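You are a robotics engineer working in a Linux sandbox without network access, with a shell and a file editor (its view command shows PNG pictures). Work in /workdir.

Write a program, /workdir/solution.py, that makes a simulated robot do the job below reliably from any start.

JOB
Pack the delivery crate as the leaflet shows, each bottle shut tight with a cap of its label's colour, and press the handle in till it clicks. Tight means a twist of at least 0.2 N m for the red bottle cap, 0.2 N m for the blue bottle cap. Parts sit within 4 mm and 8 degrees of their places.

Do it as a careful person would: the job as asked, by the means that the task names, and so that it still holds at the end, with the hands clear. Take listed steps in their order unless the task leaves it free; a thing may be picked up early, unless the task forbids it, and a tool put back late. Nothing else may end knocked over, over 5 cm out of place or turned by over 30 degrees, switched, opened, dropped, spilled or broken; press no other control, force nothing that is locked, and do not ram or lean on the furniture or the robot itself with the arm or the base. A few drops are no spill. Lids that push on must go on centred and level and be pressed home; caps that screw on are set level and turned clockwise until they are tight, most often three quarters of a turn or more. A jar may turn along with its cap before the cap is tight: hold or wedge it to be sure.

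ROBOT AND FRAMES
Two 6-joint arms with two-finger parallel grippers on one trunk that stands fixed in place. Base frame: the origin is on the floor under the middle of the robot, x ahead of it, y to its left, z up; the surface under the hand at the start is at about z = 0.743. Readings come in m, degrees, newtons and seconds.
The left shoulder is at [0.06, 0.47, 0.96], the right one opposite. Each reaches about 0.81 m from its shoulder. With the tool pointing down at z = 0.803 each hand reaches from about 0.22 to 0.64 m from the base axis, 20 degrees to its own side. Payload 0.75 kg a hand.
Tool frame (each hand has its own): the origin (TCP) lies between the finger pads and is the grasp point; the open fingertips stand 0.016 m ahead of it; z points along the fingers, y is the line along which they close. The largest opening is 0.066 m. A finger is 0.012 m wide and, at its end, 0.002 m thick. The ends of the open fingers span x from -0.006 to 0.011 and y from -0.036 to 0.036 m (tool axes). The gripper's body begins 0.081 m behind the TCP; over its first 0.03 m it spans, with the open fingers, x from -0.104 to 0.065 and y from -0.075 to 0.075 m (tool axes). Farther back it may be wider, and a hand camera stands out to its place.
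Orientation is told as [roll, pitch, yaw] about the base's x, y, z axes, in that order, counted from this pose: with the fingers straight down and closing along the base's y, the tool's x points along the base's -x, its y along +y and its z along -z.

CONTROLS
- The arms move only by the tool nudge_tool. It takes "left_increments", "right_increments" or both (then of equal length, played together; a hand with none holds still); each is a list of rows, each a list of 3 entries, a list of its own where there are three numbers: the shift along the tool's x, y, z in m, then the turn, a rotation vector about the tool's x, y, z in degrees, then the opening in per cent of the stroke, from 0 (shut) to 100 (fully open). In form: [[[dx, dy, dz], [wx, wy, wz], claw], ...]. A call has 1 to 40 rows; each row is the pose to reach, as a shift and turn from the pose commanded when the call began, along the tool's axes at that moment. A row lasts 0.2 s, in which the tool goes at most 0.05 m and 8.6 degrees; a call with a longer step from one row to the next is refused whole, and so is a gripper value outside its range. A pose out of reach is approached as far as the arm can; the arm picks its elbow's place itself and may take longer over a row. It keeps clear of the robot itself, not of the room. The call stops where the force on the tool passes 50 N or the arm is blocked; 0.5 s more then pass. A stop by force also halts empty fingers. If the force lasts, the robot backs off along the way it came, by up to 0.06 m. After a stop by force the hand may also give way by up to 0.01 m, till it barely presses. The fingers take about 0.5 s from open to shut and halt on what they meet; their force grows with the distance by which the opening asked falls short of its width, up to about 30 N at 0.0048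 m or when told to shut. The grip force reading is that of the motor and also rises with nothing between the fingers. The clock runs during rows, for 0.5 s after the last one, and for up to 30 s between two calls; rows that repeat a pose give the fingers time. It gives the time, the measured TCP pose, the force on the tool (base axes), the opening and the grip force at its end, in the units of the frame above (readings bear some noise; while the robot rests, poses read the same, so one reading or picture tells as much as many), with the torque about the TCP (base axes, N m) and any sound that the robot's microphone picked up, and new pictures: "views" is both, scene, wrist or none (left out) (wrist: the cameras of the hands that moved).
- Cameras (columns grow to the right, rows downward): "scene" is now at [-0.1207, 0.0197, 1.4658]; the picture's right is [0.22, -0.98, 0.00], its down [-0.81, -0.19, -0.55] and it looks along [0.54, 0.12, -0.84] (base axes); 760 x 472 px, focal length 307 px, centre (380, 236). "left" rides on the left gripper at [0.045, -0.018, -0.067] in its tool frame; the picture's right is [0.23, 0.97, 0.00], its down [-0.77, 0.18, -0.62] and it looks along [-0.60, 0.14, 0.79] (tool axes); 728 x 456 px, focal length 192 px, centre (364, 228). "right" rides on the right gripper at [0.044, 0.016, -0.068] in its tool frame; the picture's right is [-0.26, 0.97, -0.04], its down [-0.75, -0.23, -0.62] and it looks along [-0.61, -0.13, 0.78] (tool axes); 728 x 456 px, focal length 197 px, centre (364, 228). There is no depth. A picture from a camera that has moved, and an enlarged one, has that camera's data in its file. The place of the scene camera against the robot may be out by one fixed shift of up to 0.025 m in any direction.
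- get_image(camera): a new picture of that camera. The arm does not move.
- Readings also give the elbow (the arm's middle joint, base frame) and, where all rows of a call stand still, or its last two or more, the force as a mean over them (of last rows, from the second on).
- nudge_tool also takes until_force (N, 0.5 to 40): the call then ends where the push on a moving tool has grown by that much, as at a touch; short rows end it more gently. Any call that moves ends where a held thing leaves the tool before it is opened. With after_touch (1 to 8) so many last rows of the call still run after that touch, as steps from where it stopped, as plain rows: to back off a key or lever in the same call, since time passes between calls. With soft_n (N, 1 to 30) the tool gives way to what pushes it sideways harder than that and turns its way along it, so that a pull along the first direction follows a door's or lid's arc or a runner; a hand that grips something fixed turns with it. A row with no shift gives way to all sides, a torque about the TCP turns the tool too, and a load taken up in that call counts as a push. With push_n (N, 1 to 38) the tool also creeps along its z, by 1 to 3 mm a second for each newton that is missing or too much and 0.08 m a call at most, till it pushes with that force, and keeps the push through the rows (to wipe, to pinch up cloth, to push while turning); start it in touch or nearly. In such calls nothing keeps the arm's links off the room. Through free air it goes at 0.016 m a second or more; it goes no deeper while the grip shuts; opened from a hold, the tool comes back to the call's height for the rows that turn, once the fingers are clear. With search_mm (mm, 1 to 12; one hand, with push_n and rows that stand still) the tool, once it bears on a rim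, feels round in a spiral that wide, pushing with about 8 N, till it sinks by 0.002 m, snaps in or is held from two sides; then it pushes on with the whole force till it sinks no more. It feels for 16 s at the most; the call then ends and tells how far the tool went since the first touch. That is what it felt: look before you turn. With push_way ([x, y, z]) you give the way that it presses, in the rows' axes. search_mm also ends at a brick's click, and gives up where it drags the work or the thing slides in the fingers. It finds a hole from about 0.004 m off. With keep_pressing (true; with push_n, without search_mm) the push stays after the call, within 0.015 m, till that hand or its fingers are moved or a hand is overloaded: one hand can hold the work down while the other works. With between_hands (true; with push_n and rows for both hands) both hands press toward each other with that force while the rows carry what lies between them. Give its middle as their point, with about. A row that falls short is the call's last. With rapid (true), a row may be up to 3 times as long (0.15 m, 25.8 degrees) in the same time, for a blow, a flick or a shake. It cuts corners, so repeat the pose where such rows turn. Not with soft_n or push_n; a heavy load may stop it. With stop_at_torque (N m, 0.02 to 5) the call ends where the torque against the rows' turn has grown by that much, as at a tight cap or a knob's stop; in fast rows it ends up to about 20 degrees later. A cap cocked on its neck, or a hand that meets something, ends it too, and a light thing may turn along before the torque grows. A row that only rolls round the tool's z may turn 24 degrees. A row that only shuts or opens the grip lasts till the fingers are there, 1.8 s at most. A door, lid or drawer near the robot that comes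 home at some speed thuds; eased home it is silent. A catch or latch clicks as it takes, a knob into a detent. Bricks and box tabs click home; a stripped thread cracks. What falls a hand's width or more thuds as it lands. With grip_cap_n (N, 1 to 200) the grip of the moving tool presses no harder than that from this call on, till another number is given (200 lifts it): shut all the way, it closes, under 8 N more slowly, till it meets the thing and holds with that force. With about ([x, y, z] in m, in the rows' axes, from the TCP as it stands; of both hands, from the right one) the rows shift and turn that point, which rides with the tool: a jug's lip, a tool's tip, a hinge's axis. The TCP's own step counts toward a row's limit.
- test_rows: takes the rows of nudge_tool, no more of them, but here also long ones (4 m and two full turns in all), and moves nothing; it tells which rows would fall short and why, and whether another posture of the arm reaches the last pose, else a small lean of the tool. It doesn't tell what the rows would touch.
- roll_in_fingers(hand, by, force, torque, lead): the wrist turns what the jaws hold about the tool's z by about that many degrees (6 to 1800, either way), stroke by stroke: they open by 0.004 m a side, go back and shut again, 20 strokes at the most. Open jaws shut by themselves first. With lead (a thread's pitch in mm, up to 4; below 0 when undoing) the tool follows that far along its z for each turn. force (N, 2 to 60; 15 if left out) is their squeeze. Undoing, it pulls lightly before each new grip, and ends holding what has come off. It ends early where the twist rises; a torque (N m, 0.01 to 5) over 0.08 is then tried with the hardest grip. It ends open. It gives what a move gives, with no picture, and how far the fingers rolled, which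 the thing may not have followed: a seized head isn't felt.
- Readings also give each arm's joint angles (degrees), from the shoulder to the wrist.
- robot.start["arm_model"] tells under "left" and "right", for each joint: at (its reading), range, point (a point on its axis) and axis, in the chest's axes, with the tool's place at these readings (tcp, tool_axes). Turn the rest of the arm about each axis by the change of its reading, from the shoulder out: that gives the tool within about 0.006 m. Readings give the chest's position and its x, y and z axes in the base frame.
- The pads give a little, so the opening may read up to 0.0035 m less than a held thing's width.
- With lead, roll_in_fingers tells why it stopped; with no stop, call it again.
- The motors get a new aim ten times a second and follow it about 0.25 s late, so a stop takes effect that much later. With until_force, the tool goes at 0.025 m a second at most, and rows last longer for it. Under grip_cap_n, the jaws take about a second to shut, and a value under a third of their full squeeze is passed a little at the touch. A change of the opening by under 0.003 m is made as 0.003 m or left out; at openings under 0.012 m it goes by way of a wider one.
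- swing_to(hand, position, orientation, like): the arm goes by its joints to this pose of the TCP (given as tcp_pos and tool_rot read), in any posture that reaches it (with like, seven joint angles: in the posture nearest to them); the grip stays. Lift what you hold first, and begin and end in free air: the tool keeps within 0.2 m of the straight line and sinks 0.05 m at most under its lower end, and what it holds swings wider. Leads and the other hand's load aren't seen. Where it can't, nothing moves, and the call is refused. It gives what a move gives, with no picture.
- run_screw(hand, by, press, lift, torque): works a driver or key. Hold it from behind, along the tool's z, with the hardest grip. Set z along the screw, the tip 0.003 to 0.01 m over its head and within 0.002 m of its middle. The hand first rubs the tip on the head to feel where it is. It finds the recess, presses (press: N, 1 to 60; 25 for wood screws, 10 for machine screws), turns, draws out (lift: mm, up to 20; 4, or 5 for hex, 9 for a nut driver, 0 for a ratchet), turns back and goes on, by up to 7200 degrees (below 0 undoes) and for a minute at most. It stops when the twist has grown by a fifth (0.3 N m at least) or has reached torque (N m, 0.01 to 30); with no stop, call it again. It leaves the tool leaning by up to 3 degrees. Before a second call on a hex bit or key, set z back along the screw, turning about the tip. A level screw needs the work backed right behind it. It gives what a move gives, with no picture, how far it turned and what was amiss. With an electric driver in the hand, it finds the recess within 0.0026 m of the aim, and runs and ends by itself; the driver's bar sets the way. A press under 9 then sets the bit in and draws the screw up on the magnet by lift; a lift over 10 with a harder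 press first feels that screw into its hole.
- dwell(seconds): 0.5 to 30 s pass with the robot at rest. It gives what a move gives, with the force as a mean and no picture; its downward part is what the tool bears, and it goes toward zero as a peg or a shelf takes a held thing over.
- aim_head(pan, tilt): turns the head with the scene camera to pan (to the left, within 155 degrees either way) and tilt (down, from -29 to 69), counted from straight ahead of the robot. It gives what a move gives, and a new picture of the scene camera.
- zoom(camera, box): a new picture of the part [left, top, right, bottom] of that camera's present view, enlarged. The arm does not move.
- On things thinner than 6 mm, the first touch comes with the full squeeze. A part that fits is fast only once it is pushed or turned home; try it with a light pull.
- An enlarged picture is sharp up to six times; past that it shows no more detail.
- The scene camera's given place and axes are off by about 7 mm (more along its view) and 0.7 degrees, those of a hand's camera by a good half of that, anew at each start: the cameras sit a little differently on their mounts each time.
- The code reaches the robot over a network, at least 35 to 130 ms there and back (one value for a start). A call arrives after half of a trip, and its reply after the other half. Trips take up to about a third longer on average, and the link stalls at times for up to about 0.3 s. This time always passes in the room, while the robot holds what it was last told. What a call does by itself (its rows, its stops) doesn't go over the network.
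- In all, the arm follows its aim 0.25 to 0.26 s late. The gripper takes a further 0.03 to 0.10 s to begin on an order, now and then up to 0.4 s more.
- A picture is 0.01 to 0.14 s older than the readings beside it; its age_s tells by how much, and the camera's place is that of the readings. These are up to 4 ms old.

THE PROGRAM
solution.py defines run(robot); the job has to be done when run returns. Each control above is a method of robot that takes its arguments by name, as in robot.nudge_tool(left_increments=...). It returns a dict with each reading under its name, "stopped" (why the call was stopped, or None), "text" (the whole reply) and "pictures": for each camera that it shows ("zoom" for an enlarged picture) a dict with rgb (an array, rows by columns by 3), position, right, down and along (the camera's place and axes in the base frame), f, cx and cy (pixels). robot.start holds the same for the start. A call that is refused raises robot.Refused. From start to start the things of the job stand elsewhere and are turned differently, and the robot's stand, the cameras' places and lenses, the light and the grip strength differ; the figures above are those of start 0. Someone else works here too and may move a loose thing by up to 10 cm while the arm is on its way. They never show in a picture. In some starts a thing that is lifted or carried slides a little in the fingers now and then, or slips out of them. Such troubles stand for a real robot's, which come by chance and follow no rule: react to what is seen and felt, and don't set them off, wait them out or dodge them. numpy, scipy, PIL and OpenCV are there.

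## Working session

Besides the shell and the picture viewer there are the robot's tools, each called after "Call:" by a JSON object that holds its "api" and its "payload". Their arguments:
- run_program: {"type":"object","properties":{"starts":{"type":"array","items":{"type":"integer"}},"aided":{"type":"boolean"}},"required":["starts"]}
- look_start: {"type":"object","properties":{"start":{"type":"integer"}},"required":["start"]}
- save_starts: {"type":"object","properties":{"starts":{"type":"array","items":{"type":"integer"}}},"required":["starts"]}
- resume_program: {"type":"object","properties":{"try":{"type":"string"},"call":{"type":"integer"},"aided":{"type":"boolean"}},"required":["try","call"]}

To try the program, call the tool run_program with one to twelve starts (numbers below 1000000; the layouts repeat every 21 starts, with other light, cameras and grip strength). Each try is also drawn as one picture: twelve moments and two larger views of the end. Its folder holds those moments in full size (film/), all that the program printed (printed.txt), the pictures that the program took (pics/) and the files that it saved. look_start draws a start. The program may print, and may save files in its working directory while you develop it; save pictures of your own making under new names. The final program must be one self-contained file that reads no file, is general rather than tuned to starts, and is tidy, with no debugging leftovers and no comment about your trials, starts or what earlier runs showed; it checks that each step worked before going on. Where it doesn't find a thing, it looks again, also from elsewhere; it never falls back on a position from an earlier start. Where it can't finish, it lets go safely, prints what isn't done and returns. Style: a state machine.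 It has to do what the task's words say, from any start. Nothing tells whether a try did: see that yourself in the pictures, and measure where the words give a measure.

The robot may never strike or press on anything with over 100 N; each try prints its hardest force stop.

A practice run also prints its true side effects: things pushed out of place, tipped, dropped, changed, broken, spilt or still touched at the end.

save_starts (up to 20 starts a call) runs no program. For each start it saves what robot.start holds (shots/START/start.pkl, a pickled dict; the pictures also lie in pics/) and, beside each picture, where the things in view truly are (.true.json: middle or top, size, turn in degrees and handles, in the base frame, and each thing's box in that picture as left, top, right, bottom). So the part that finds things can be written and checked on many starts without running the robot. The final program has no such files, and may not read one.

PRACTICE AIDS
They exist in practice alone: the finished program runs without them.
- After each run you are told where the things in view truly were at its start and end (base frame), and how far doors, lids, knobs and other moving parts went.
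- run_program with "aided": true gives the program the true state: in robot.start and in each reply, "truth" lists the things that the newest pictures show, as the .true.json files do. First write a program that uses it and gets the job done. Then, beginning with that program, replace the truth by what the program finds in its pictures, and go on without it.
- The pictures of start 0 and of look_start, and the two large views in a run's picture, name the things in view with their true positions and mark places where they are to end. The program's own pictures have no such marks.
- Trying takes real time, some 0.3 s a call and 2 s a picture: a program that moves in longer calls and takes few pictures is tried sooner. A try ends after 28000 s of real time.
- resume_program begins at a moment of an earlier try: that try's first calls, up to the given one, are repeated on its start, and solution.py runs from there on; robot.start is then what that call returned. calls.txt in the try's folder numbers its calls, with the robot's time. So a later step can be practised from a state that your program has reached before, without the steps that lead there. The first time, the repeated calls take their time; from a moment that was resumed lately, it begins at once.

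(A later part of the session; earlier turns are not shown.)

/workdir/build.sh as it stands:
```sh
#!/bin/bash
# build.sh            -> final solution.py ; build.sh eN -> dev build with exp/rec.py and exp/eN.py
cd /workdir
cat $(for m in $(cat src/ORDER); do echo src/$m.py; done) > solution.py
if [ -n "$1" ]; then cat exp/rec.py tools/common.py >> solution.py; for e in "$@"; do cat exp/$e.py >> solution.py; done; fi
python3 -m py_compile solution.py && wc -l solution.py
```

```bash
cd /workdir && cat src/planner.py; cat exp/rec.py; cat tools/t27.py; cat tools/dev.py
```

```text
# ---------------------------------------------------------------- planning

@dataclass
class Pinch:
    """Where the pads may take a shape (mm): the point between them, the way they close, the width there, and what speaks against it."""
    point: tuple
    way: np.ndarray
    width: float
    cost: float = 0.0
    bite: float = 7.0


def around(point, diameter, cost=0.0):
    return [Pinch(point, rot(Z * angle * DEG) @ X, diameter, cost) for angle in range(0, 180, 15)]


PINCHES = {LONG_DIVIDER: [Pinch((x, 0, z), Y, 6, abs(x) / 80 + (z > 35)) for x in (0, -38, 38) for z in (35, 42)],
           SHORT_DIVIDER: [Pinch((x, 0, z), Y, 6, abs(x) / 80 + (z > 35)) for x in (-24, 24, -36, 36) for z in (35, 42)],
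           ICE_PACK: [Pinch((0, 0, 73), rot(Z * skew * DEG) @ Y, 25.6, abs(skew) / 10) for skew in (0, -12, 12, -24, 24, -35, 35)]
           + [Pinch((0, 0, 73), rot(Z * skew * DEG) @ X, 53.6, 0.5 + abs(skew) / 10) for skew in (0, -12, 12)],
           HANDLE: [Pinch((0, 0, 161.3), rot(X * lean * DEG) @ Y, 19.7, 0, 14) for lean in range(-30, 31, 15)]
           + [Pinch((x, 0, 161.3), Z, 19.7, 2, 6) for x in (0, -35, 35)] + [Pinch((x, 0, 115), X, 8.5, 2.5, 5) for x in (-91.8, 91.8)],
           CRATE: [Pinch((0, y, 54), Y, 11.4) for y in (-64.2, 64.2)] + [Pinch((x, y, 54), X, 11.1) for x in (-81.3, 81.3) for y in (-35, 35)],
           **{shape: around((0, 0, 126), 30) for shape in BOTTLE.values()},
           **{shape: around((0, 0, 11), 35.4) for shape in CAP.values()}}
SMALL_THINGS = ICE_PACK, *BOTTLE.values(), *CAP.values()
REACH, STANDOFF, CAP_OPENING = 0.598, 0.05, 0.05
COMMON_GROUND, MEETING_POINT = (0.35, 0.0), (0.30, 0.0, 1.02)


@dataclass(eq=False)
class Grip:
    """A hand's pose T in a thing's frame."""
    arm: Arm
    T: np.ndarray
    width: float
    cost: float
    opening: float = STROKE


@dataclass
class Carry:
    """A thing, its grip and the frame that it is brought to; there the other hand may take it over."""
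    thing: Body
    grip: Grip
    goal: Frame
    cost: float
    onward: "Carry" = None


def pinch_point(thing):
    return np.multiply(PINCHES[thing.shape][0].point, MM)


def strain(arm, poses, *rises):
    """What it costs an arm to hold these poses, and so much above them; without bound where it cannot."""
    worst = 0
    for rise in rises:
        q = arm.joints(pose(Z * rise) @ poses)
        room = np.minimum(q - JOINT_LOW, JOINT_HIGH - q)
        cost = np.exp(-np.abs(room) / (12 * DEG)).sum(-1) + 0.2 * q[..., 3] ** 2 + 0.03 * q[..., 5] ** 2
        worst = np.maximum(worst, np.where(room.min(-1) > 0, cost, np.inf))
    return worst + 1.5 * (1 + poses[..., 2, 2])


def backed_off(T, distance):
    return T @ pose(-Z * distance)


def crowding(gap):
    return math.inf if gap < 0.5 * MM else 1.5 * math.exp(-gap / (4 * MM))


def can_meet(a, b):
    """Whether two grips on a thing are far enough apart for one hand to take it from the other."""
    return a.arm is not b.arm and all(norm((a.T - b.T) @ (0, 0, z, 1)) > gap for z, gap in ((-0.1, 0.14), (0.01, 0.024)))


def cheapest(bounds, checked):
    """Check the entries of a table of least costs in their order, for a while; gives the best carry that the checks yield."""
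    best, patience = None, 400
    for index in zip(*np.unravel_index(np.argsort(bounds, axis=None), bounds.shape)):
        if bounds[index] >= (best.cost if best else math.inf) or patience < 0:
            break
        carry = checked(bounds[index], *index)
        if carry:
            patience -= 8 if best else 1
            best = carry if carry.cost < (best.cost if best else math.inf) else best
    return best


class Planner:
    """Chooses arms, grips and ways through the air."""

    def __init__(self, place):
        self.place, self.failed = place, []

    def grips_for(self, thing):
        grips = []
        for pinch, sign, angle in itertools.product(PINCHES[thing.shape], (-1, 1), range(0, 360, 10)):
            way = sign * pinch.way
            along = rot(way * angle * DEG) @ (X if abs(way[2]) > 0.1 else Z)
            T = pose(np.multiply(pinch.point, MM * thing.scale), np.c_[np.cross(way, along), way, along]) @ pose(pinch.bite * MM * Z - TIP)
            grips += [Grip(arm, T, pinch.width * MM * thing.scale, pinch.cost) for arm in self.place.rig.arms]
        for grip, carry in itertools.product(grips, self.failed):
            grip.cost += 1.5 * (carry.thing.shape is thing.shape and carry.grip.arm is grip.arm and norm(carry.grip.T - grip.T) < 0.4)
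        return grips

    def reaching(self, grips, frames, *rises):
        """The strain of each grip on a thing in each frame; without bound where the hand would be in the table."""
        costs, places = np.empty((len(grips), len(frames))), np.array([frame.pose for frame in frames]).reshape(-1, 4, 4)
        corners = np.vstack([part.point(part.shape.corners) for part in self.place.rig.left.gripper(Frame(np.eye(4)), 0.03)])
        for arm in self.place.rig.arms:
            rows = [k for k, grip in enumerate(grips) if grip.arm is arm]
            poses = places @ np.array([grips[k].T for k in rows]).reshape(-1, 1, 4, 4)
            lowest = (poses[..., 2, :3] @ corners[ConvexHull(corners).vertices].T).min(-1) + poses[..., 2, 3]
            costs[rows] = np.where(lowest > self.place.table.T[2, 3], strain(arm, poses, *rises), np.inf)
        return costs

    def within_reach(self, thing, frames, *rises):
        """The grips that reach a thing in some of the frames, and their costs in each."""
        grips = self.grips_for(thing)
        costs = self.reaching(grips, frames, *rises) + [[grip.cost] for grip in grips]
        rows = np.flatnonzero(np.isfinite(costs).any(1))
        return [grips[k] for k in rows], costs[rows]

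    def hand_gap(self, arm, T, opening, obstacles):
        """The gap around an open hand that comes up to T to take or leave a thing."""
        gap = math.inf
        for distance in (0, 0.02, STANDOFF):
            if gap > 0:
                gap = min(gap, self.place.clearance(arm.gripper(Frame(backed_off(T, distance)), opening), obstacles))
        return gap

    def taking(self, thing, grip, obstacles):
        """The cost of the crowding around a grip; sets the opening to come with."""
        T, best = thing.pose @ grip.T, math.inf
        if grip.width < STROKE - 6 * MM and min(thing.gap(part) for part in grip.arm.gripper(Frame(T), STROKE)) > 1 * MM:
            for opening in np.minimum(STROKE, grip.width + np.array([0.024, 0.014, 0.008, 0.036])):
                play = min([(opening - grip.width) / 2] + [thing.gap(part) for part in grip.arm.gripper(Frame(T), opening)[:2]])
                if crowding(play) + 0.1 < best:
                    cost = crowding(play) + crowding(self.hand_gap(grip.arm, T, opening, obstacles))
                    best, grip.opening = min((best, grip.opening), (cost, opening))
        return best

    def leaving(self, thing, grip, frame):
        return crowding(self.hand_gap(grip.arm, frame.pose @ grip.T, grip.width + 0.008, self.place.obstacles(thing)))

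    def can_take(self, thing, obstacles):
        grips, costs = self.within_reach(thing, [thing], 0, 0.03)
        return any(self.taking(thing, grips[k], obstacles) < 1.5 for k in np.argsort(costs[:, 0])[:200])

    def carry(self, thing, goals, drop, extra_costs=0.0):
        """The best way to bring a thing plumb down by drop into one of the goal frames, or None."""
        grips, costs = self.within_reach(thing, [thing], 0, 0.03)
        taking = functools.cache(lambda g: self.taking(thing, grips[g], self.place.obstacles(thing)))

        def checked(cost, g, k):
            return taking(g) < math.inf and Carry(thing, grips[g], goals[k], cost + taking(g) + self.leaving(thing, grips[g], goals[k]))

        return cheapest(costs + self.reaching(grips, goals, 0, drop) + extra_costs, checked)

    def relay(self, thing, goals, drop, in_air):
        """The best way to one of the goals with a change of grip, on the table or from hand to hand; or None."""
        firsts, takes = self.within_reach(thing, [thing], 0, 0.03)
        seconds, puts = self.within_reach(thing, goals, 0, drop)
        if in_air:
            turns = Rotation.random(600, random_state=0).as_matrix()
            spots, tolls = [Frame(pose(MEETING_POINT, R) @ pose(-thing.shape.middle * thing.scale)) for R in turns], np.zeros(600)
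            there, onward = (0.4 * self.reaching(grips, spots, 0) for grips in (firsts, seconds))
        else:
            spots, tolls = self.place.free_spots(thing, pinch_point(thing), COMMON_GROUND)
            there, onward = (self.reaching(grips, spots, 0, 0.03) for grips in (firsts, seconds))
        taking = functools.cache(lambda g: self.taking(thing, firsts[g], self.place.obstacles(thing)))
        leaving = functools.cache(lambda grip, frame: self.leaving(thing, grip, frame))

        def checked(_, g, h):
            goal, s = goals[puts[h].argmin()], (there[g] + onward[h] + tolls).argmin()
            cost = takes[g, 0] + there[g, s] + tolls[s] + onward[h, s] + puts[h].min() + taking(g) + leaving(seconds[h], goal) + 1
            if cost == math.inf:
                return None
            change = leaving(firsts[g], spots[s]) + leaving(seconds[h], spots[s])
            tolls[s] += min(change, 3) / 10
            if not in_air:
                return Carry(thing, firsts[g], spots[s], cost + change)
            seconds[h].opening = min(STROKE, seconds[h].width + 0.024)
            giver = firsts[g].arm.gripper(Frame(firsts[g].T, spots[s]), firsts[g].width + 0.02)
            change += 3 * crowding(self.hand_gap(seconds[h].arm, spots[s].pose @ seconds[h].T, seconds[h].opening, giver) - 6 * MM)
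            return Carry(thing, firsts[g], spots[s], cost + change, Carry(thing, seconds[h], goal, 0))

        costs = np.array([(row + tolls + onward).min(1, initial=math.inf) for row in there]).reshape(len(firsts), len(seconds))
        if in_air:
            costs += [[0 if can_meet(a, b) else math.inf for b in seconds] for a in firsts] or 0
        return cheapest(costs + takes + puts.min(1), checked)

    def set_aside(self, thing, avoided):
        """The best way to bring a thing onto a free spot away from another thing, or None. The crate is only pushed a little."""
        if thing.shape is CRATE:
            spots = self.place.crate_shifts()
            gaps = np.array([Body(CRATE, spot.pose, None, thing.scale).gap(avoided, 0.1) for spot in spots])
            return self.carry(thing, spots, 0, np.where(gaps > thing.gap(avoided, 0.1) + 5 * MM, -80 * gaps, np.inf))
        spots, tolls = self.place.free_spots(thing, pinch_point(thing), np.add(COMMON_GROUND, (0, 0.5 * thing.middle[1])))
        apart = np.array([norm((spot.pose[:3, 3] - avoided.middle)[:2]) for spot in spots]) - avoided.radius
        return self.carry(thing, spots, 0.02, tolls + 8 * np.exp(-apart / 0.06))

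    def put_back(self, arm):
        """A way to put a held thing down on the table."""
        thing, grip = arm.load, Grip(arm, inverse(arm.load.T), arm.width + 3 * MM, 0)
        spots, tolls = self.place.free_spots(thing, pinch_point(thing), np.add(COMMON_GROUND, (0, 0.4 * arm.shoulder[1])))
        carry = cheapest(self.reaching([grip], spots, 0, 0.02)[0] + tolls,
                         lambda cost, k: Carry(thing, grip, spots[k], cost + self.leaving(thing, grip, spots[k])))
        if not carry:
            raise Setback(f"there is no place to put the {thing.shape.name} down")
        return carry

    def stroke(self, cap):
        """An arm, its hand's first pose from a cap's middle and the degrees of a clockwise stroke: as long and as upright as can be."""
        best, point = (math.inf, None), cap.point(pinch_point(cap))
        for tilt, sign, arm in itertools.product((0, 10, 15, 20, 25, 30, 35, 40, 45), (1, -1), self.place.rig.arms):
            if tilt / 15 + 0.7 >= best[0]:
                break
            turns = np.array([pose(rotation=tool_axes(-heading * DEG, sign * tilt * DEG)) @ pose(-PAD) for heading in range(0, 360, 10)])
            poses, obstacles = pose(point) @ turns, self.place.obstacles(cap, cap.parent)
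            costs, rolls = strain(arm, poses, 0, 0.025), arm.joints(poses)[:, 5]
            for k in np.flatnonzero(np.isfinite(costs)):
                costs[k] += crowding(self.place.clearance(arm.gripper(Frame(poses[k]), CAP_OPENING), obstacles) - 3 * MM)
            for first, count in itertools.product(range(36), range(4, 19)):
                rows = (first + np.arange(count + 1)) % 36
                cost = tilt / 15 + 12 / count + costs[rows].max()
                if cost < best[0] and np.abs(np.diff(rolls[rows])).max() < 1:
                    best = cost, arm, turns[first], 10 * count
        if best[1] is None:
            raise Setback(f"no hand can turn the {cap.shape.name}")
        return best[1:]

    def push(self, thing, point, opening):
        """An arm, and the pose in a thing's frame in which its fingertips, astride its x, rest on a point of it."""
        leans = itertools.product(range(-60, 61, 10), range(-20, 21, 10), (0, math.pi))
        touches = np.array([pose(point, rot(X * aside * DEG) @ tool_axes(heading, tilt * DEG)) @ pose(-TIP) for tilt, aside, heading in leans])
        options = [(cost + 2 * abs(touch[1, 2]), arm, touch) for arm in self.place.rig.arms
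                   for cost, touch in zip(strain(arm, thing.pose @ touches, -0.02, 0.02), touches)]
        for cost, arm, touch in sorted(options, key=lambda option: option[0]):
            if cost < math.inf and self.hand_gap(arm, thing.pose @ touch, opening, self.place.obstacles(thing)) > 4 * MM:
                return arm, touch
        raise Setback(f"no hand can press the {thing.shape.name}")

    def gap_at(self, arm, q, obstacles):
        hand = Frame(arm.tool(q))
        movers = arm.gripper(hand, max(arm.width, arm.opening)) + arm.limbs(q)[1:]
        if arm.load:
            movers.append(Body(arm.load.shape, arm.load.T, hand, arm.load.scale))
        return self.place.clearance(movers, obstacles)

    def route(self, arm, end):
        """Joint angles that lead the arm through free air to those of end, no higher than needed. Bottles stay upright."""
        def rising(q, level, retreat):
            """Corners from q up to a level: plumb as far as the arm reaches, then toward the shoulder."""
            T = arm.tool(q)
            wrist = apply(T, -HAND * Z) - arm.linkage.base
            radius, rise = norm(wrist[:2]), max(0, level - T[2, 3])
            plumb = np.clip(math.sqrt(max(0, REACH ** 2 - radius ** 2)) - wrist[2], 0, rise)
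            needed = max(0, radius - math.sqrt(REACH ** 2 - (wrist[2] + rise) ** 2))
            moves = (plumb, 0), (rise, needed), (rise, max(needed, min(retreat, radius - 0.25)))
            return [arm.joints(shifted(T, Z * up - unit(wrist * (1, 1, 0)) * back)) for up, back in moves]

        obstacles, legs = self.place.obstacles(arm.load) + self.place.rig.other(arm).parts(), {}
        ends = [(arm.tool(q)[:3, 3], self.gap_at(arm, q, obstacles)) for q in (arm.q, end)]
        may_tip = not (arm.load and arm.load.shape in BOTTLE.values())

        def is_free(q):
            wanted = min(gap - 1.5 * MM + 0.08 * norm((arm.tool(q)[:3, 3] - point) * (1, 1, 0.1)) for point, gap in ends)
            return self.gap_at(arm, q, obstacles) >= min(wanted, 0.012)

        def leg(a, b):
            key = tuple(np.r_[a, b].round(4))
            if key not in legs:
                legs[key] = None
                for move in [arm.swing] + [arm.sweep] * may_tip:
                    steps = move(a, b, 0.012)
                    if steps and all(is_free(q) for k in (2, 0, 1, 3) for q in steps[k::4]):
                        legs[key] = steps[::-3][::-1] + [b]
                        break
            return legs[key]

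        lowest = min(point[2] for point, _ in ends)
        for retreat, level in itertools.product((0, 0.08, 0.2), np.arange(lowest, max(1.15, lowest + 0.1), 0.02)):
            corners = np.array(rising(arm.q, level, retreat) + rising(end, level, retreat)[::-1])
            if not may_tip and np.any(corners != corners.clip(JOINT_LOW - 2 * DEG, JOINT_HIGH + 2 * DEG)):
                continue
            corners = [arm.q, *corners.clip(JOINT_LOW - 2 * DEG, JOINT_HIGH + 2 * DEG), end]
            pairs = [(a, b) for a, b in zip(corners, corners[1:]) if np.abs(a - b).max() > 1e-4]
            if all(leg(a, b) for a, b in pairs):
                return [q for a, b in pairs for q in leg(a, b)] or [end]
        raise Setback(f"the {arm.side} arm has no free way")

# ---- dev harness: records calls, saves/restores state
import pickle, time, sys, types, io, os
np.set_printoptions(suppress=True,linewidth=200,precision=2)
def _slim(r):
    r=dict(r)
    if r.get('pictures'): r['pictures']={k:{**v,'rgb':cv2.imencode('.png',v['rgb'],[cv2.IMWRITE_PNG_COMPRESSION,1])[1]} for k,v in r['pictures'].items()}
    return r
class Rec:
    def __init__(s,robot):
        s.r=robot; s.start=robot.start; s.Refused=robot.Refused; s.n=0; s.f=open('log.pkl','wb'); s.truth=robot.start.get('truth'); s.last=robot.start; s.t0=time.time()
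        pickle.dump(('start',{},_slim(robot.start)),s.f)
    def __getattr__(s,n):
        def f(**k):
            try: r=getattr(s.r,n)(**k)
            except s.Refused as e:
                pickle.dump((n,k,{'refused':str(e)}),s.f); s.f.flush(); s.n+=1; raise
            s.n+=1
            if r.get('truth'): s.truth=r['truth']
            if 'time' in r: s.last=r
            pickle.dump((n,k,_slim(r)),s.f); s.f.flush(); return r
        return f
def _named():
    d={}
    for k,v in list(globals().items()):
        if isinstance(v,type) and v.__module__==Frame.__module__ or isinstance(v,Shape): d[k]=v
        elif isinstance(v,dict) and k.isupper(): d.update({f'{k}[{a}]':b for a,b in v.items() if isinstance(b,Shape)})
    return d
def save_state(obj,name):
    ids={id(v):k for k,v in _named().items()}
    class P(pickle.Pickler):
        def persistent_id(s,o): return 'ROBOT' if type(o).__name__ in('Rec','Replay') else ids.get(id(o))
    with open(name,'wb') as f: P(f).dump(obj)
def load_state(name,robot=None):
    d=_named(); d['ROBOT']=robot
    class U(pickle.Unpickler):
        def persistent_load(s,k): return d[k]
    return U(open(name,'rb')).load()
def extra(r): return [l for l in r['text'].split('\n') if l and not l.startswith(('left','right','chest','head','time'))]
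UN=np.r_[[MM]*3,[DEG]*3]
def shots(name,w,pics,bodies=None):
    sheet([overlay(p,bodies or w.things,w.things) for p in pics],len(pics),name+'.png')
def rel(b,T): return step_to(np.eye(4),inverse(T)@b.pose)/UN
# offline dry run of the planner (teleporting)
from dev import *
from multiprocessing import Pool
def goto(job,a,q):
    p=job.planner.route(a,q); a.note_pose(forward(a.shoulder,q)[0]); return len(p)
def at(a,T): a.note_pose(forward(a.shoulder,a.joints(T))[0])
def one(s):
    w=load_state('tmp/w%d.pkl'%s); job=Job.__new__(Job); job.rig,job.place,job.planner=w.rig,w,Planner(w); job.steps,job.seat,job.carry=leaflet(),None,None
    st=pickle.load(open('shots/0/start.pkl','rb'))
    for a in w.rig.arms:
        b=Arm(w.rig,a.side,st); a.__dict__={**b.__dict__,**a.__dict__,'home':b.home}; a.note_pose(forward(a.shoulder,a.home)[0])
    out=['%d:'%s]; t0=time.time(); tag=''; n=0; nxt=None
    try:
        while (nxt or (job.choose() if hasattr(job,'choose') else job.plan())) and len(out)<40:
            c=job.carry=nxt or job.carry; a=c.grip.arm; t=c.thing; relay=c.goal.parent in (w.table,None); c.width,c.opening=c.grip.width,c.grip.opening
            tag='%s%s%s%.1f/%.0f'%(short(t),'*^'[bool(c.onward)]*relay,a.side[0],c.cost,180-lean_of(t.pose@c.grip.T)/DEG)
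            if c.cost>2.5 or relay or len(sys.argv)>1: out.append(tag)
            o=w.rig.other(a); nxt or goto(job,o,o.home); a.opening=a.width=c.opening
            goto(job,a,a.joints(backed_off(t.pose@c.grip.T,STANDOFF))); at(a,t.pose@c.grip.T); t.put(t.pose,a.hand); a.load=t; a.opening=0; a.width=c.width
            if nxt: o.load=None; o.opening=o.width=o.width+.02; at(o,backed_off(o.hand.T,STANDOFF)); goto(job,o,o.home)
            else: at(a,shifted(a.hand.T,.025*Z))
            nxt=c.onward
            try: goto(job,a,a.joints(job.hand_at((0 if relay else job.seat.depth*job.mm)+.012)))
            except Setback: out.append('NOWAY:'+tag); save_state(job,'tmp/noway%d.pkl'%s)
            if nxt: at(a,job.hand_at(0)); continue
            at(a,job.hand_at(0)); t.put(t.pose,c.goal.parent); a.load=None; a.width=a.opening=c.width+.01; at(a,backed_off(a.hand.T,STANDOFF))
            n=(n+1)*relay
            if n>2: raise Setback('loop')
            if relay: continue
            job.seat.thing,job.seat.done=t,True
            if t.shape in CAP.values():
                b,turns=job.planner.stroke(t)
                if len(turns)<15: out.append('(%s%.0f,%d)'%(b.side[0],180-lean_of(turns[0])/DEG,10*len(turns)-10))
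            if t.shape is HANDLE:
                b,T=job.planner.push(t,Z*171*job.mm,.01); out.append('push %s%.0f'%(b.side[0],180-lean_of(T)/DEG))
    except Setback as e: out.append('FAIL %s after %s'%(e,tag)); save_state(job,'tmp/fail%d.pkl'%s)
    print(*out,'%.0fs'%(time.time()-t0),flush=True)
if __name__=='__main__': Pool(2).map(one,[int(a) for a in sys.argv[1:]] or range(21),1)
import sys,pickle,os,time,json
sys.path.insert(0,'/workdir/tools')
for _m in open('/workdir/src/ORDER').read().split():
    exec(compile(open(f'/workdir/src/{_m}.py').read(),f'src/{_m}.py','exec'))
np.set_printoptions(suppress=True,linewidth=200,precision=2)
exec(open('/workdir/tools/common.py').read())
exec(open('/workdir/exp/rec.py').read())
def read_log(run):
    f=open(f'/workdir/runs/{run}/log.pkl','rb'); L=[]
    while True:
        try: L.append(pickle.load(f))
        except (EOFError,pickle.UnpicklingError): return L
def fat(r):
    r=dict(r)
    if r.get('pictures'): r['pictures']={k:{**v,'rgb':cv2.imdecode(v['rgb'],1)} for k,v in r['pictures'].items()}
    return r
class Diverged(BaseException): pass
class Replay:
    class Refused(Exception): pass
    def __init__(s,run,n=0): s.L=read_log(run); s.n=n; s.start=s.last=fat(s.L[0][2]); s.truth=s.start.get('truth'); s.t0=time.time()
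    def __getattr__(s,n):
        def f(**k):
            s.n+=1
            if s.n>=len(s.L) or s.L[s.n][0]!=n: raise Diverged((s.n,n))
            r=fat(s.L[s.n][2])
            if 'refused' in r: raise s.Refused(r['refused'])
            if r.get('truth'): s.truth=r['truth']
            if 'time' in r: s.last=r
            return r
        return f
exec(open('/workdir/exp/trace.py').read())
def replay(run,n,first=None):
    import glob
    first=min(int(os.path.basename(f)[1:-4]) for f in glob.glob(f'/workdir/runs/{run}/s[0-9]*.pkl')) if first is None else first
    R=Replay(run,n-first); job,name=load_state(f'/workdir/runs/{run}/s{n}.pkl',R); return R,job,getattr(job,name)
```

```bash
cd /workdir && ./build.sh trace e11 && df -h . | tail -1 && free -m
```

```text
2165 solution.py
/dev/vda        252G  4.3G   77G   6% /
               total        used        free      shared  buff/cache   available
Mem:            3983         291        3779          13          72        3691
Swap:              0           0           0
```

Call:
{"api": "run_program", "payload": {"starts": [0,1,2,4], "aided": true}}

```text
start 0: the program ran to its end; ended at 1097 s after 1012 calls; force stops 0; side effects: none; picture: runs/026_start0/film.png
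truly, at the start (base frame, m): long divider middle [0.394, 0.232, 0.775], turned -102.0 degrees; short divider middle [0.354, 0.241, 0.775], turned 78.0 degrees; ice pack middle [0.482, 0.37, 0.792], turned -169.0 degrees; short divider middle [0.314, 0.249, 0.775], turned -102.0 degrees; ice pack middle [0.618, 0.081, 0.792], turned -132.0 degrees; black coffee bottle middle [0.655, 0.202, 0.814], turned -157.0 degrees; black coffee bottle middle [0.603, 0.273, 0.814], turned -136.0 degrees; milk coffee bottle middle [0.663, -0.086, 0.814], turned 57.0 degrees; milk coffee bottle middle [0.534, -0.224, 0.814], turned 103.0 degrees; red bottle cap middle [0.541, 0.193, 0.752], turned -50.0 degrees; red bottle cap middle [0.357, 0.447, 0.752], turned -148.0 degrees; blue bottle cap middle [0.37, -0.092, 0.752], turned -2.0 degrees; blue bottle cap middle [0.345, -0.036, 0.752], turned -106.0 degrees; carrying handle middle [0.393, -0.231, 0.754], turned -95.0 degrees; delivery crate middle [0.481, 0.056, 0.777], turned -91.0 degrees; slotted stand middle [0.354, 0.241, 0.754], turned -102.0 degrees
truly, at the end (base frame, m): short divider middle [0.474, 0.042, 0.779], turned 172.0 degrees; ice pack middle [0.508, 0.054, 0.803], turned -99.0 degrees; ice pack middle [0.445, 0.062, 0.803], turned -98.0 degrees; black coffee bottle middle [0.452, 0.112, 0.824], turned 169.0 degrees; black coffee bottle middle [0.515, 0.102, 0.824], turned 169.0 degrees; milk coffee bottle middle [0.437, 0.015, 0.824], turned 80.0 degrees; milk coffee bottle middle [0.501, 0.005, 0.824], turned 80.0 degrees; red bottle cap middle [0.452, 0.112, 0.889], turned -74.0 degrees; red bottle cap middle [0.515, 0.102, 0.889], turned -119.0 degrees; blue bottle cap middle [0.437, 0.015,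 0.889], turned -122.0 degrees; blue bottle cap middle [0.501, 0.005, 0.889], turned 152.0 degrees; carrying handle middle [0.476, 0.059, 0.86], turned 82.0 degrees; blue drip filter middle [0.316, -0.397, 0.773], turned -96.0 degrees; red drip filter middle [0.436, -0.393, 0.773], turned -91.0 degrees; gold filter lid middle [0.33, -0.493, 0.758], turned -96.0 degrees; slotted stand middle [0.351, 0.242, 0.754], turned -102.0 degrees
the blue cap is tight at 0.46 N m
the blue cap is tight at 0.37 N m
the red cap is tight at 0.42 N m
the red cap is tight at 0.32 N m
the handle has clicked in
the crate is packed

start 1: the program ran to its end; ended at 1194 s after 1106 calls; force stops 0; side effects: none; picture: runs/026_start1/film.png
truly, at the start (base frame, m): long divider middle [0.448, 0.368, 0.777], turned 105.0 degrees; short divider middle [0.406, 0.357, 0.777], turned 105.0 degrees; ice pack middle [0.597, -0.172, 0.795], turned 27.0 degrees; short divider middle [0.364, 0.346, 0.777], turned 105.0 degrees; ice pack middle [0.555, -0.292, 0.795], turned 161.0 degrees; black coffee bottle middle [0.671, 0.17, 0.818], turned 15.0 degrees; black coffee bottle middle [0.681, -0.125, 0.818], turned -81.0 degrees; milk coffee bottle middle [0.653, 0.02, 0.818], turned 153.0 degrees; milk coffee bottle middle [0.612, 0.342, 0.818], turned 130.0 degrees; red bottle cap middle [0.336, 0.035, 0.753], turned 28.0 degrees; red bottle cap middle [0.388, 0.237, 0.753], turned 63.0 degrees; blue bottle cap middle [0.289, -0.184, 0.753], turned -21.0 degrees; blue bottle cap middle [0.538, 0.219, 0.753], turned 165.0 degrees; carrying handle middle [0.425, -0.2, 0.754], turned -89.0 degrees; delivery crate middle [0.482, 0.066, 0.779], turned -78.0 degrees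; slotted stand middle [0.406, 0.357, 0.754], turned -75.0 degrees
truly, at the end (base frame, m): long divider middle [0.482, 0.066, 0.781], turned 101.0 degrees; short divider middle [0.478, 0.084, 0.781], turned 11.0 degrees; ice pack middle [0.448, 0.059, 0.806], turned 102.0 degrees; short divider middle [0.485, 0.049, 0.781], turned 11.0 degrees; ice pack middle [0.515, 0.073, 0.806], turned 101.0 degrees; black coffee bottle middle [0.505, 0.123, 0.829], turned 100.0 degrees; black coffee bottle middle [0.439, 0.11, 0.829], turned -82.0 degrees; milk coffee bottle middle [0.459, 0.009, 0.829], turned 99.0 degrees; milk coffee bottle middle [0.525, 0.022, 0.829], turned 100.0 degrees; red bottle cap middle [0.505, 0.123, 0.897], turned -64.0 degrees; red bottle cap middle [0.439, 0.11, 0.897], turned -79.0 degrees; blue bottle cap middle [0.459, 0.009, 0.897], turned 137.0 degrees; blue bottle cap middle [0.525, 0.022, 0.897], turned 72.0 degrees; carrying handle middle [0.482, 0.066, 0.866], turned 101.0 degrees; blue drip filter middle [0.311, -0.398, 0.774], turned -112.0 degrees; red drip filter middle [0.463, -0.378, 0.774], turned -67.0 degrees
bring: the left arm was stopped: stopped in row 7 (left hand): the arm was blocked; the commanded pose is now the measured one
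bring: the right arm was stopped: stopped in row 7 (right hand): the arm was blocked; the commanded pose is now the measured one
the blue cap is tight at 0.97 N m
the blue cap is tight at 1.09 N m
the red cap is tight at 0.35 N m
the red cap is tight at 0.80 N m
the handle has clicked in
the crate is packed

start 2: the program ran to its end; ended at 995 s after 966 calls; force stops 0; side effects: none; picture: runs/026_start2/film.png
truly, at the start (base frame, m): long divider middle [0.355, 0.268, 0.769], turned 87.0 degrees; short divider middle [0.317, 0.271, 0.769], turned 87.0 degrees; ice pack middle [0.544, 0.387, 0.785], turned -99.0 degrees; short divider middle [0.279, 0.273, 0.769], turned 87.0 degrees; ice pack middle [0.642, 0.066, 0.785], turned -136.0 degrees; black coffee bottle middle [0.633, -0.105, 0.805], turned 142.0 degrees; black coffee bottle middle [0.595, -0.194, 0.805], turned 6.0 degrees; milk coffee bottle middle [0.441, 0.278, 0.805], turned 54.0 degrees; milk coffee bottle middle [0.604, 0.181, 0.805], turned -160.0 degrees; red bottle cap middle [0.615, 0.26, 0.748], turned 143.0 degrees; red bottle cap middle [0.302, 0.143, 0.748], turned 77.0 degrees; blue bottle cap middle [0.308, -0.097, 0.748], turned 83.0 degrees; blue bottle cap middle [0.585, 0.319, 0.748], turned 152.0 degrees; carrying handle middle [0.43, -0.118, 0.749], turned -80.0 degrees; slotted stand middle [0.317, 0.271, 0.749], turned -93.0 degrees; delivery crate middle [0.491, 0.123, 0.771], turned -78.0 degrees
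truly, at the end (base frame, m): long divider middle [0.492, 0.123, 0.773], turned -79.0 degrees; short divider middle [0.489, 0.138, 0.773], turned 11.0 degrees; ice pack middle [0.521, 0.129, 0.795], turned -79.0 degrees; short divider middle [0.495, 0.107, 0.773], turned 11.0 degrees; ice pack middle [0.463, 0.117, 0.795], turned -79.0 degrees; black coffee bottle middle [0.455, 0.162, 0.815], turned -173.0 degrees; black coffee bottle middle [0.512, 0.172, 0.815], turned 10.0 degrees; milk coffee bottle middle [0.53, 0.084, 0.815], turned 99.0 degrees; milk coffee bottle middle [0.471, 0.072, 0.815], turned -171.0 degrees; red bottle cap middle [0.455, 0.162, 0.875], turned 31.0 degrees; red bottle cap middle [0.512, 0.172, 0.875], turned 84.0 degrees; blue bottle cap middle [0.471, 0.072, 0.875], turned 15.0 degrees; blue bottle cap middle [0.53, 0.084, 0.875], turned 72.0 degrees; carrying handle middle [0.492, 0.123, 0.848], turned 101.0 degrees; gold filter lid middle [0.397, -0.412, 0.754], turned -89.0 degrees; blue drip filter middle [0.381, -0.298, 0.769], turned -116.0 degrees
the blue cap is tight at 0.43 N m
the blue cap is tight at 0.44 N m
approach: the red cap is not where it was
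the red cap is tight at 0.50 N m
the red cap is tight at 0.40 N m
the handle has clicked in
the crate is packed

start 4: the program ran to its end; ended at 847 s after 592 calls; force stops 0; side effects: crate ice1 is still touched; picture: runs/026_start4/film.png
truly, at the start (base frame, m): long divider middle [0.424, 0.323, 0.76], turned 70.0 degrees; short divider middle [0.388, 0.336, 0.76], turned 70.0 degrees; ice pack middle [0.502, 0.262, 0.776], turned 41.0 degrees; short divider middle [0.352, 0.349, 0.76], turned 70.0 degrees; ice pack middle [0.284, 0.052, 0.776], turned -94.0 degrees; black coffee bottle middle [0.608, 0.093, 0.796], turned -150.0 degrees; black coffee bottle middle [0.565, -0.094, 0.796], turned -27.0 degrees; milk coffee bottle middle [0.545, -0.251, 0.796], turned -129.0 degrees; milk coffee bottle middle [0.51, 0.376, 0.796], turned -178.0 degrees; red bottle cap middle [0.303, 0.003, 0.739], turned 6.0 degrees; red bottle cap middle [0.348, 0.098, 0.739], turned -20.0 degrees; blue bottle cap middle [0.358, 0.236, 0.739], turned -92.0 degrees; blue bottle cap middle [0.55, -0.017, 0.739], turned -2.0 degrees; carrying handle middle [0.383, -0.224, 0.74], turned -97.0 degrees; slotted stand middle [0.388, 0.336, 0.74], turned -110.0 degrees; delivery crate middle [0.463, 0.086, 0.762], turned -113.0 degrees
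truly, at the end (base frame, m): long divider middle [0.464, 0.086, 0.764], turned -112.0 degrees; short divider middle [0.47, 0.101, 0.764], turned -22.0 degrees; ice pack middle [0.492, 0.075, 0.786], turned 68.0 degrees; short divider middle [0.458, 0.071, 0.764], turned -22.0 degrees; black coffee bottle middle [0.608, 0.093, 0.796], turned -150.0 degrees; black coffee bottle middle [0.565, -0.094, 0.796], turned -27.0 degrees; milk coffee bottle middle [0.545, -0.251, 0.796], turned -129.0 degrees; milk coffee bottle middle [0.51, 0.376, 0.796], turned -178.0 degrees; red bottle cap middle [0.303, 0.003, 0.739], turned 6.0 degrees; red bottle cap middle [0.348, 0.098, 0.739], turned -20.0 degrees; blue bottle cap middle [0.358, 0.236, 0.739], turned -92.0 degrees; blue bottle cap middle [0.55, -0.017, 0.739], turned -2.0 degrees; carrying handle middle [0.383, -0.224, 0.74], turned -97.0 degrees; red drip filter middle [0.383, -0.38, 0.758], turned -94.0 degrees; blue drip filter middle [0.259, -0.371, 0.758], turned -85.0 degrees; slotted stand middle [0.384, 0.337, 0.74], turned -109.0 degrees
bring: the left arm was stopped: stopped in row 5 (left hand): the held thing left the tool; the commanded pose is now the measured one
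search: the ice pack is not in sight
search: the ice pack is not in sight
search: the ice pack is not in sight
search: the ice pack is not in sight
search: the ice pack is not in sight
not done: ice pack, red bottle, red bottle, blue bottle, blue bottle, red cap, red cap, blue cap, blue cap, handle
```

```bash
cd /workdir; for s in 0 1 2 4; do echo "== $s"; grep '!!' runs/026_start$s/trace.txt | cut -c1-170; done; wc runs/026_start*/trace.txt; du -sh runs/026_start0
```

```text
== 0
236 !! gone RB [649.0 203.0 816.0]
288 !! found RB [654.0 205.0 816.0] lean 0 
992 !! snap 
1012 !! end 1745s cpu 151s 312 MB undone 0
== 1
99 !! shifted RB [4.2 1.4 0]
99 !! gone RB [675.0 -136.0 818.0]
151 !! found RB [677.0 -135.0 818.0] lean 0 
198 !! shifted SD [-3.3 -0.1 0]
241 !! gone RB [668.0 156.0 818.0]
250 !! found RB [670.0 159.0 818.0] lean 0 
440 !! stopped in row 7 (left hand): the arm was blocked; the commanded pose is now the measured one
440 !! SETBACK the left arm was stopped: stopped in row 7 (left hand): the arm was blocked; the commanded pose is now the measured one
515 !! stopped in row 7 (right hand): the arm was blocked; the commanded pose is now the measured one
515 !! SETBACK the right arm was stopped: stopped in row 7 (right hand): the arm was blocked; the commanded pose is now the measured one
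1086 !! snap 
1106 !! end 1819s cpu 157s 324 MB undone 0
== 2
683 !! SETBACK the red cap is not where it was
690 !! gone RC [300.0 144.0 748.0]
697 !! found RC [295.0 76.0 748.0] lean 0 
946 !! snap 
966 !! end 1622s cpu 153s 333 MB undone 0
== 4
56 !! gone RB [611.0 95.0 799.0]
106 !! found RB [611.0 95.0 799.0] lean 0 
317 !! thud stopped in row 5 (left hand): the held thing left the tool; the commanded pose is now the measured one
317 !! SETBACK the left arm was stopped: stopped in row 5 (left hand): the held thing left the tool; the commanded pose is now the measured one
326 !! gone RB [611.0 94.0 799.0]
376 !! found RB [611.0 95.0 799.0] lean 0 
376 !! SETBACK the ice pack is not in sight
430 !! SETBACK the ice pack is not in sight
434 !! gone RB [611.0 95.0 799.0]
484 !! found RB [611.0 95.0 799.0] lean 0 
484 !! SETBACK the ice pack is not in sight
538 !! SETBACK the ice pack is not in sight
592 !! SETBACK the ice pack is not in sight
592 !! end 1422s cpu 520s 271 MB undone 10
  389  3664 14982 runs/026_start0/trace.txt
  439  4151 17194 runs/026_start1/trace.txt
  394  3619 14748 runs/026_start2/trace.txt
  157  1422  5904 runs/026_start4/trace.txt
 1379 12856 52828 total
785M	runs/026_start0
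```

View /workdir/runs/026_start4/film.png

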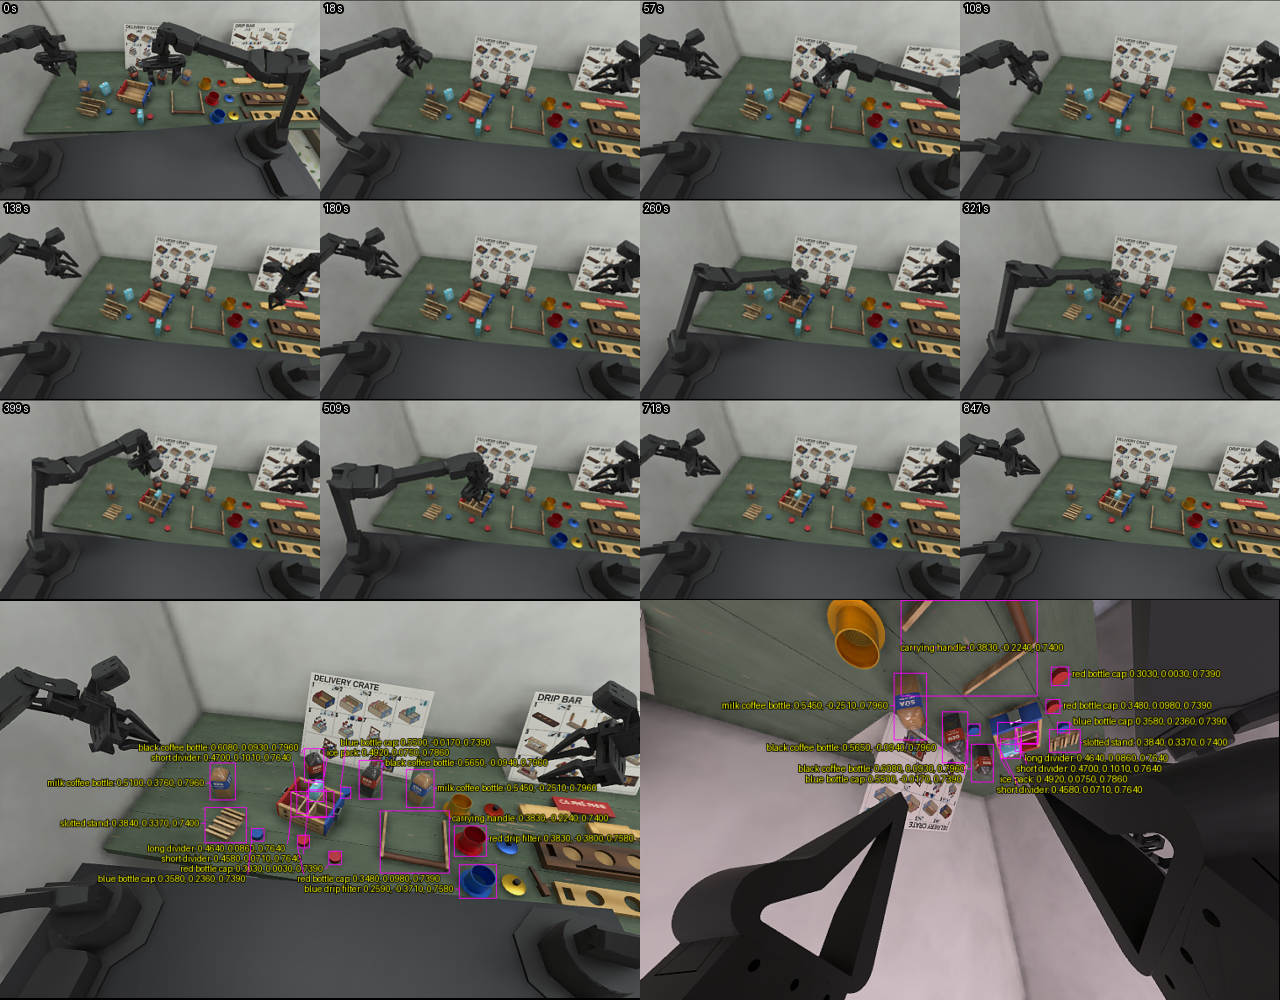

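```bash
cd /workdir && sed -n '/^29[0-9] /,/^33[0-9] /p' runs/026_start4/trace.txt | head -40; cat tools/rp.py; cat tools/common.py; ls runs/026_start4/pics | sed -n '1,3p;$p'; ls runs/026_start4/pics | wc -l; sed -n '300,326p' runs/026_start4/calls.txt | cut -c1-150
```

```text
290 move off [-0.7 -0.6 0 0.1 0.2 0] F [-3 3 8] w 23.2
294 fit 0.89 ok off [-0.5 -0.2 0 0.1 0.3 0.1]
294 RELEASE
301 fit 0.91 ok off [-0.9 -0.2 0 0 0 0.1]
301 PLAN
304 APPROACH left IP cost 0.5 open 48 tilt 0 0 (0, -30.8, 10)
309 fit 0.94 ok 
309 GRASP
311 shut 23.6
316 fit 0.94 ok IP[0 0.1 1.0 0.2 0.1 -0.6] 
316 BRING
317 !! thud stopped in row 5 (left hand): the held thing left the tool; the commanded pose is now the measured one
317 !! SETBACK the left arm was stopped: stopped in row 5 (left hand): the held thing left the tool; the commanded pose is now the measured one
317 RECOVER
319 shut 0
322 PLAN
326 !! gone RB [611.0 94.0 799.0]
326 SEARCH
357 move err [0.7 1.2 3.7 0.4 -0.4 0] F [2 -1 0] w 12.1
367 move err [0.3 0.4 -4.0 -0.3 0.5 0.3] F [3 3 0] w 66.1
376 move err [0 -0.1 -4.3 -0.4 1.0 -0.1] F [2 1 1] w 66.1
376 !! found RB [611.0 95.0 799.0] lean 0 
376 !! SETBACK the ice pack is not in sight
376 RECOVER
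376 PLAN
380 SEARCH
411 move err [1.5 1.6 4.8 0.6 -0.8 0] F [2 0 0] w 12.1
418 move err [-2.3 -1.2 -3.8 0 0.4 0.1] F [-4 -4 -1] w 66.1
421 move err [-0.4 0 -3.6 -0.3 0.6 0.2] F [4 4 0] w 66.1
430 !! SETBACK the ice pack is not in sight
430 RECOVER
430 PLAN
434 !! gone RB [611.0 95.0 799.0]
434 SEARCH
465 move err [0.6 0.2 5.3 0.6 -0.7 -0.1] F [2 0 1] w 12.1
484 move err [-1.2 -1.5 -3.5 -0.5 0.6 0] F [2 0 2] w 66.1
484 !! found RB [611.0 95.0 799.0] lean 0 
484 !! SETBACK the ice pack is not in sight
484 RECOVER
484 PLAN
# replay states of a run offline: rp.py run n1 n2 ...   (prints the trace of that one state each; overlays go to tmp/a<call>.jpg)
from dev import *
os.chdir('/workdir/tmp')
for n in map(int,sys.argv[2:]):
    R,job,state=replay(sys.argv[1],n); instrument(R,job,out=None,save=False)
    try: getattr(job,state.__name__)()
    except (Setback,Diverged) as e: print('stop',e)
SCALES=np.array([1.,1.057,0.93,0.972,0.936,1.027,0.94,0.954,1.02,1.007,1.021,0.953,0.908,0.915,0.941,0.968,0.915,0.924,0.93,1.051,0.926])*1.024
TRUE_SHAPES={'long divider':LONG_DIVIDER,'short divider':SHORT_DIVIDER,'ice pack':ICE_PACK,'black coffee bottle':BOTTLE[RED],'milk coffee bottle':BOTTLE[BLUE],'red bottle cap':CAP[RED],'blue bottle cap':CAP[BLUE],'carrying handle':HANDLE,'delivery crate':CRATE,'slotted stand':STAND}
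def true_bodies(things,s):
    out=[]
    for t in things:
        if t['name'] not in TRUE_SHAPES: continue
        sh=TRUE_SHAPES[t['name']]; yaw=t['yaw']*DEG+(math.pi/2 if sh is ICE_PACK else 0)
        R=rot(Z*yaw)
        if sh is HANDLE and t['tilt']>45: R=R@rot(X*math.pi/2)
        p=np.array(t['centre'])-R@sh.middle*s
        if sh is not HANDLE: p[2]=t['foot_top_z'][0]+0.0003
        out.append(Body(sh,pose(p,R),scale=s)); out[-1].centre=t['centre']
    return out
def overlay(pic,bodies,scene,k=1,gain=1.5,reach=2.5):
    im=cv2.resize(np.clip(pic.rgb*gain*100/pic.level,0,255).astype(np.uint8)[...,::-1],None,fx=k,fy=k,interpolation=cv2.INTER_CUBIC)
    for b in bodies:
        o=Outline(b,pic,scene,2000)
        if not len(o.local): continue
        px=pic.project(b.point(o.local))[0]; off,sure=o.match(reach)
        for p,f,s,bd in zip(px,off,sure,o.border):
            c=((0,255,0) if bd else (255,255,0)) if s>0.2 and abs(f)<1.5 else (255,0,255)
            q=np.round((p+0.5)*k-0.5).astype(int)
            im[q[1]:q[1]+1+(k>1),q[0]:q[0]+1+(k>1)]=c
    return im
def sheet(ims,cols,name,sc=1):
    ims=[cv2.resize(i,None,fx=sc,fy=sc,interpolation=cv2.INTER_AREA) for i in ims]
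    h=max(i.shape[0] for i in ims);w=max(i.shape[1] for i in ims)
    ims=[cv2.copyMakeBorder(i,0,h-i.shape[0],0,w-i.shape[1],0) for i in ims]
    while len(ims)%cols: ims.append(np.zeros_like(ims[0]))
    cv2.imwrite(name,np.vstack([np.hstack(ims[i:i+cols]) for i in range(0,len(ims),cols)]))
SH={'left':np.array([.06,.47,.96]),'right':np.array([.06,-.47,.96])}
def load(s,run='007'):
    L=pickle.load(open(f'runs/{run}_start{s}/log.pkl','rb')); T={}
    for _,_,r in L:
        for t in r.get('truth') or []:
            if not any(k[0]==t['name'] and norm(np.subtract(k[1],t['centre']))<.01 for k in T): T[(t['name'],tuple(t['centre']))]=t
    return L,list(T.values())
000_left.json
000_left.png
000_right.json
637_right.png
582
300 354.8 s zoom
301 354.9 s get_image
302 355.4 s zoom
303 355.5 s get_image
304 355.7 s get_image
305 358.4 s nudge_tool
306 359.4 s dwell
307 359.5 s zoom
308 359.6 s zoom
309 359.6 s get_image
310 361.9 s nudge_tool
311 363.1 s nudge_tool
312 364.2 s nudge_tool
313 365.2 s dwell
314 365.3 s zoom
315 365.4 s zoom
316 365.5 s get_image
317 367.8 s nudge_tool
318 368.6 s swing_to
319 369.5 s nudge_tool
320 370.6 s nudge_tool
321 371.6 s nudge_tool
322 375.6 s nudge_tool
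323 376.7 s dwell
324 376.7 s zoom
325 376.8 s get_image
326 377.0 s get_image
```

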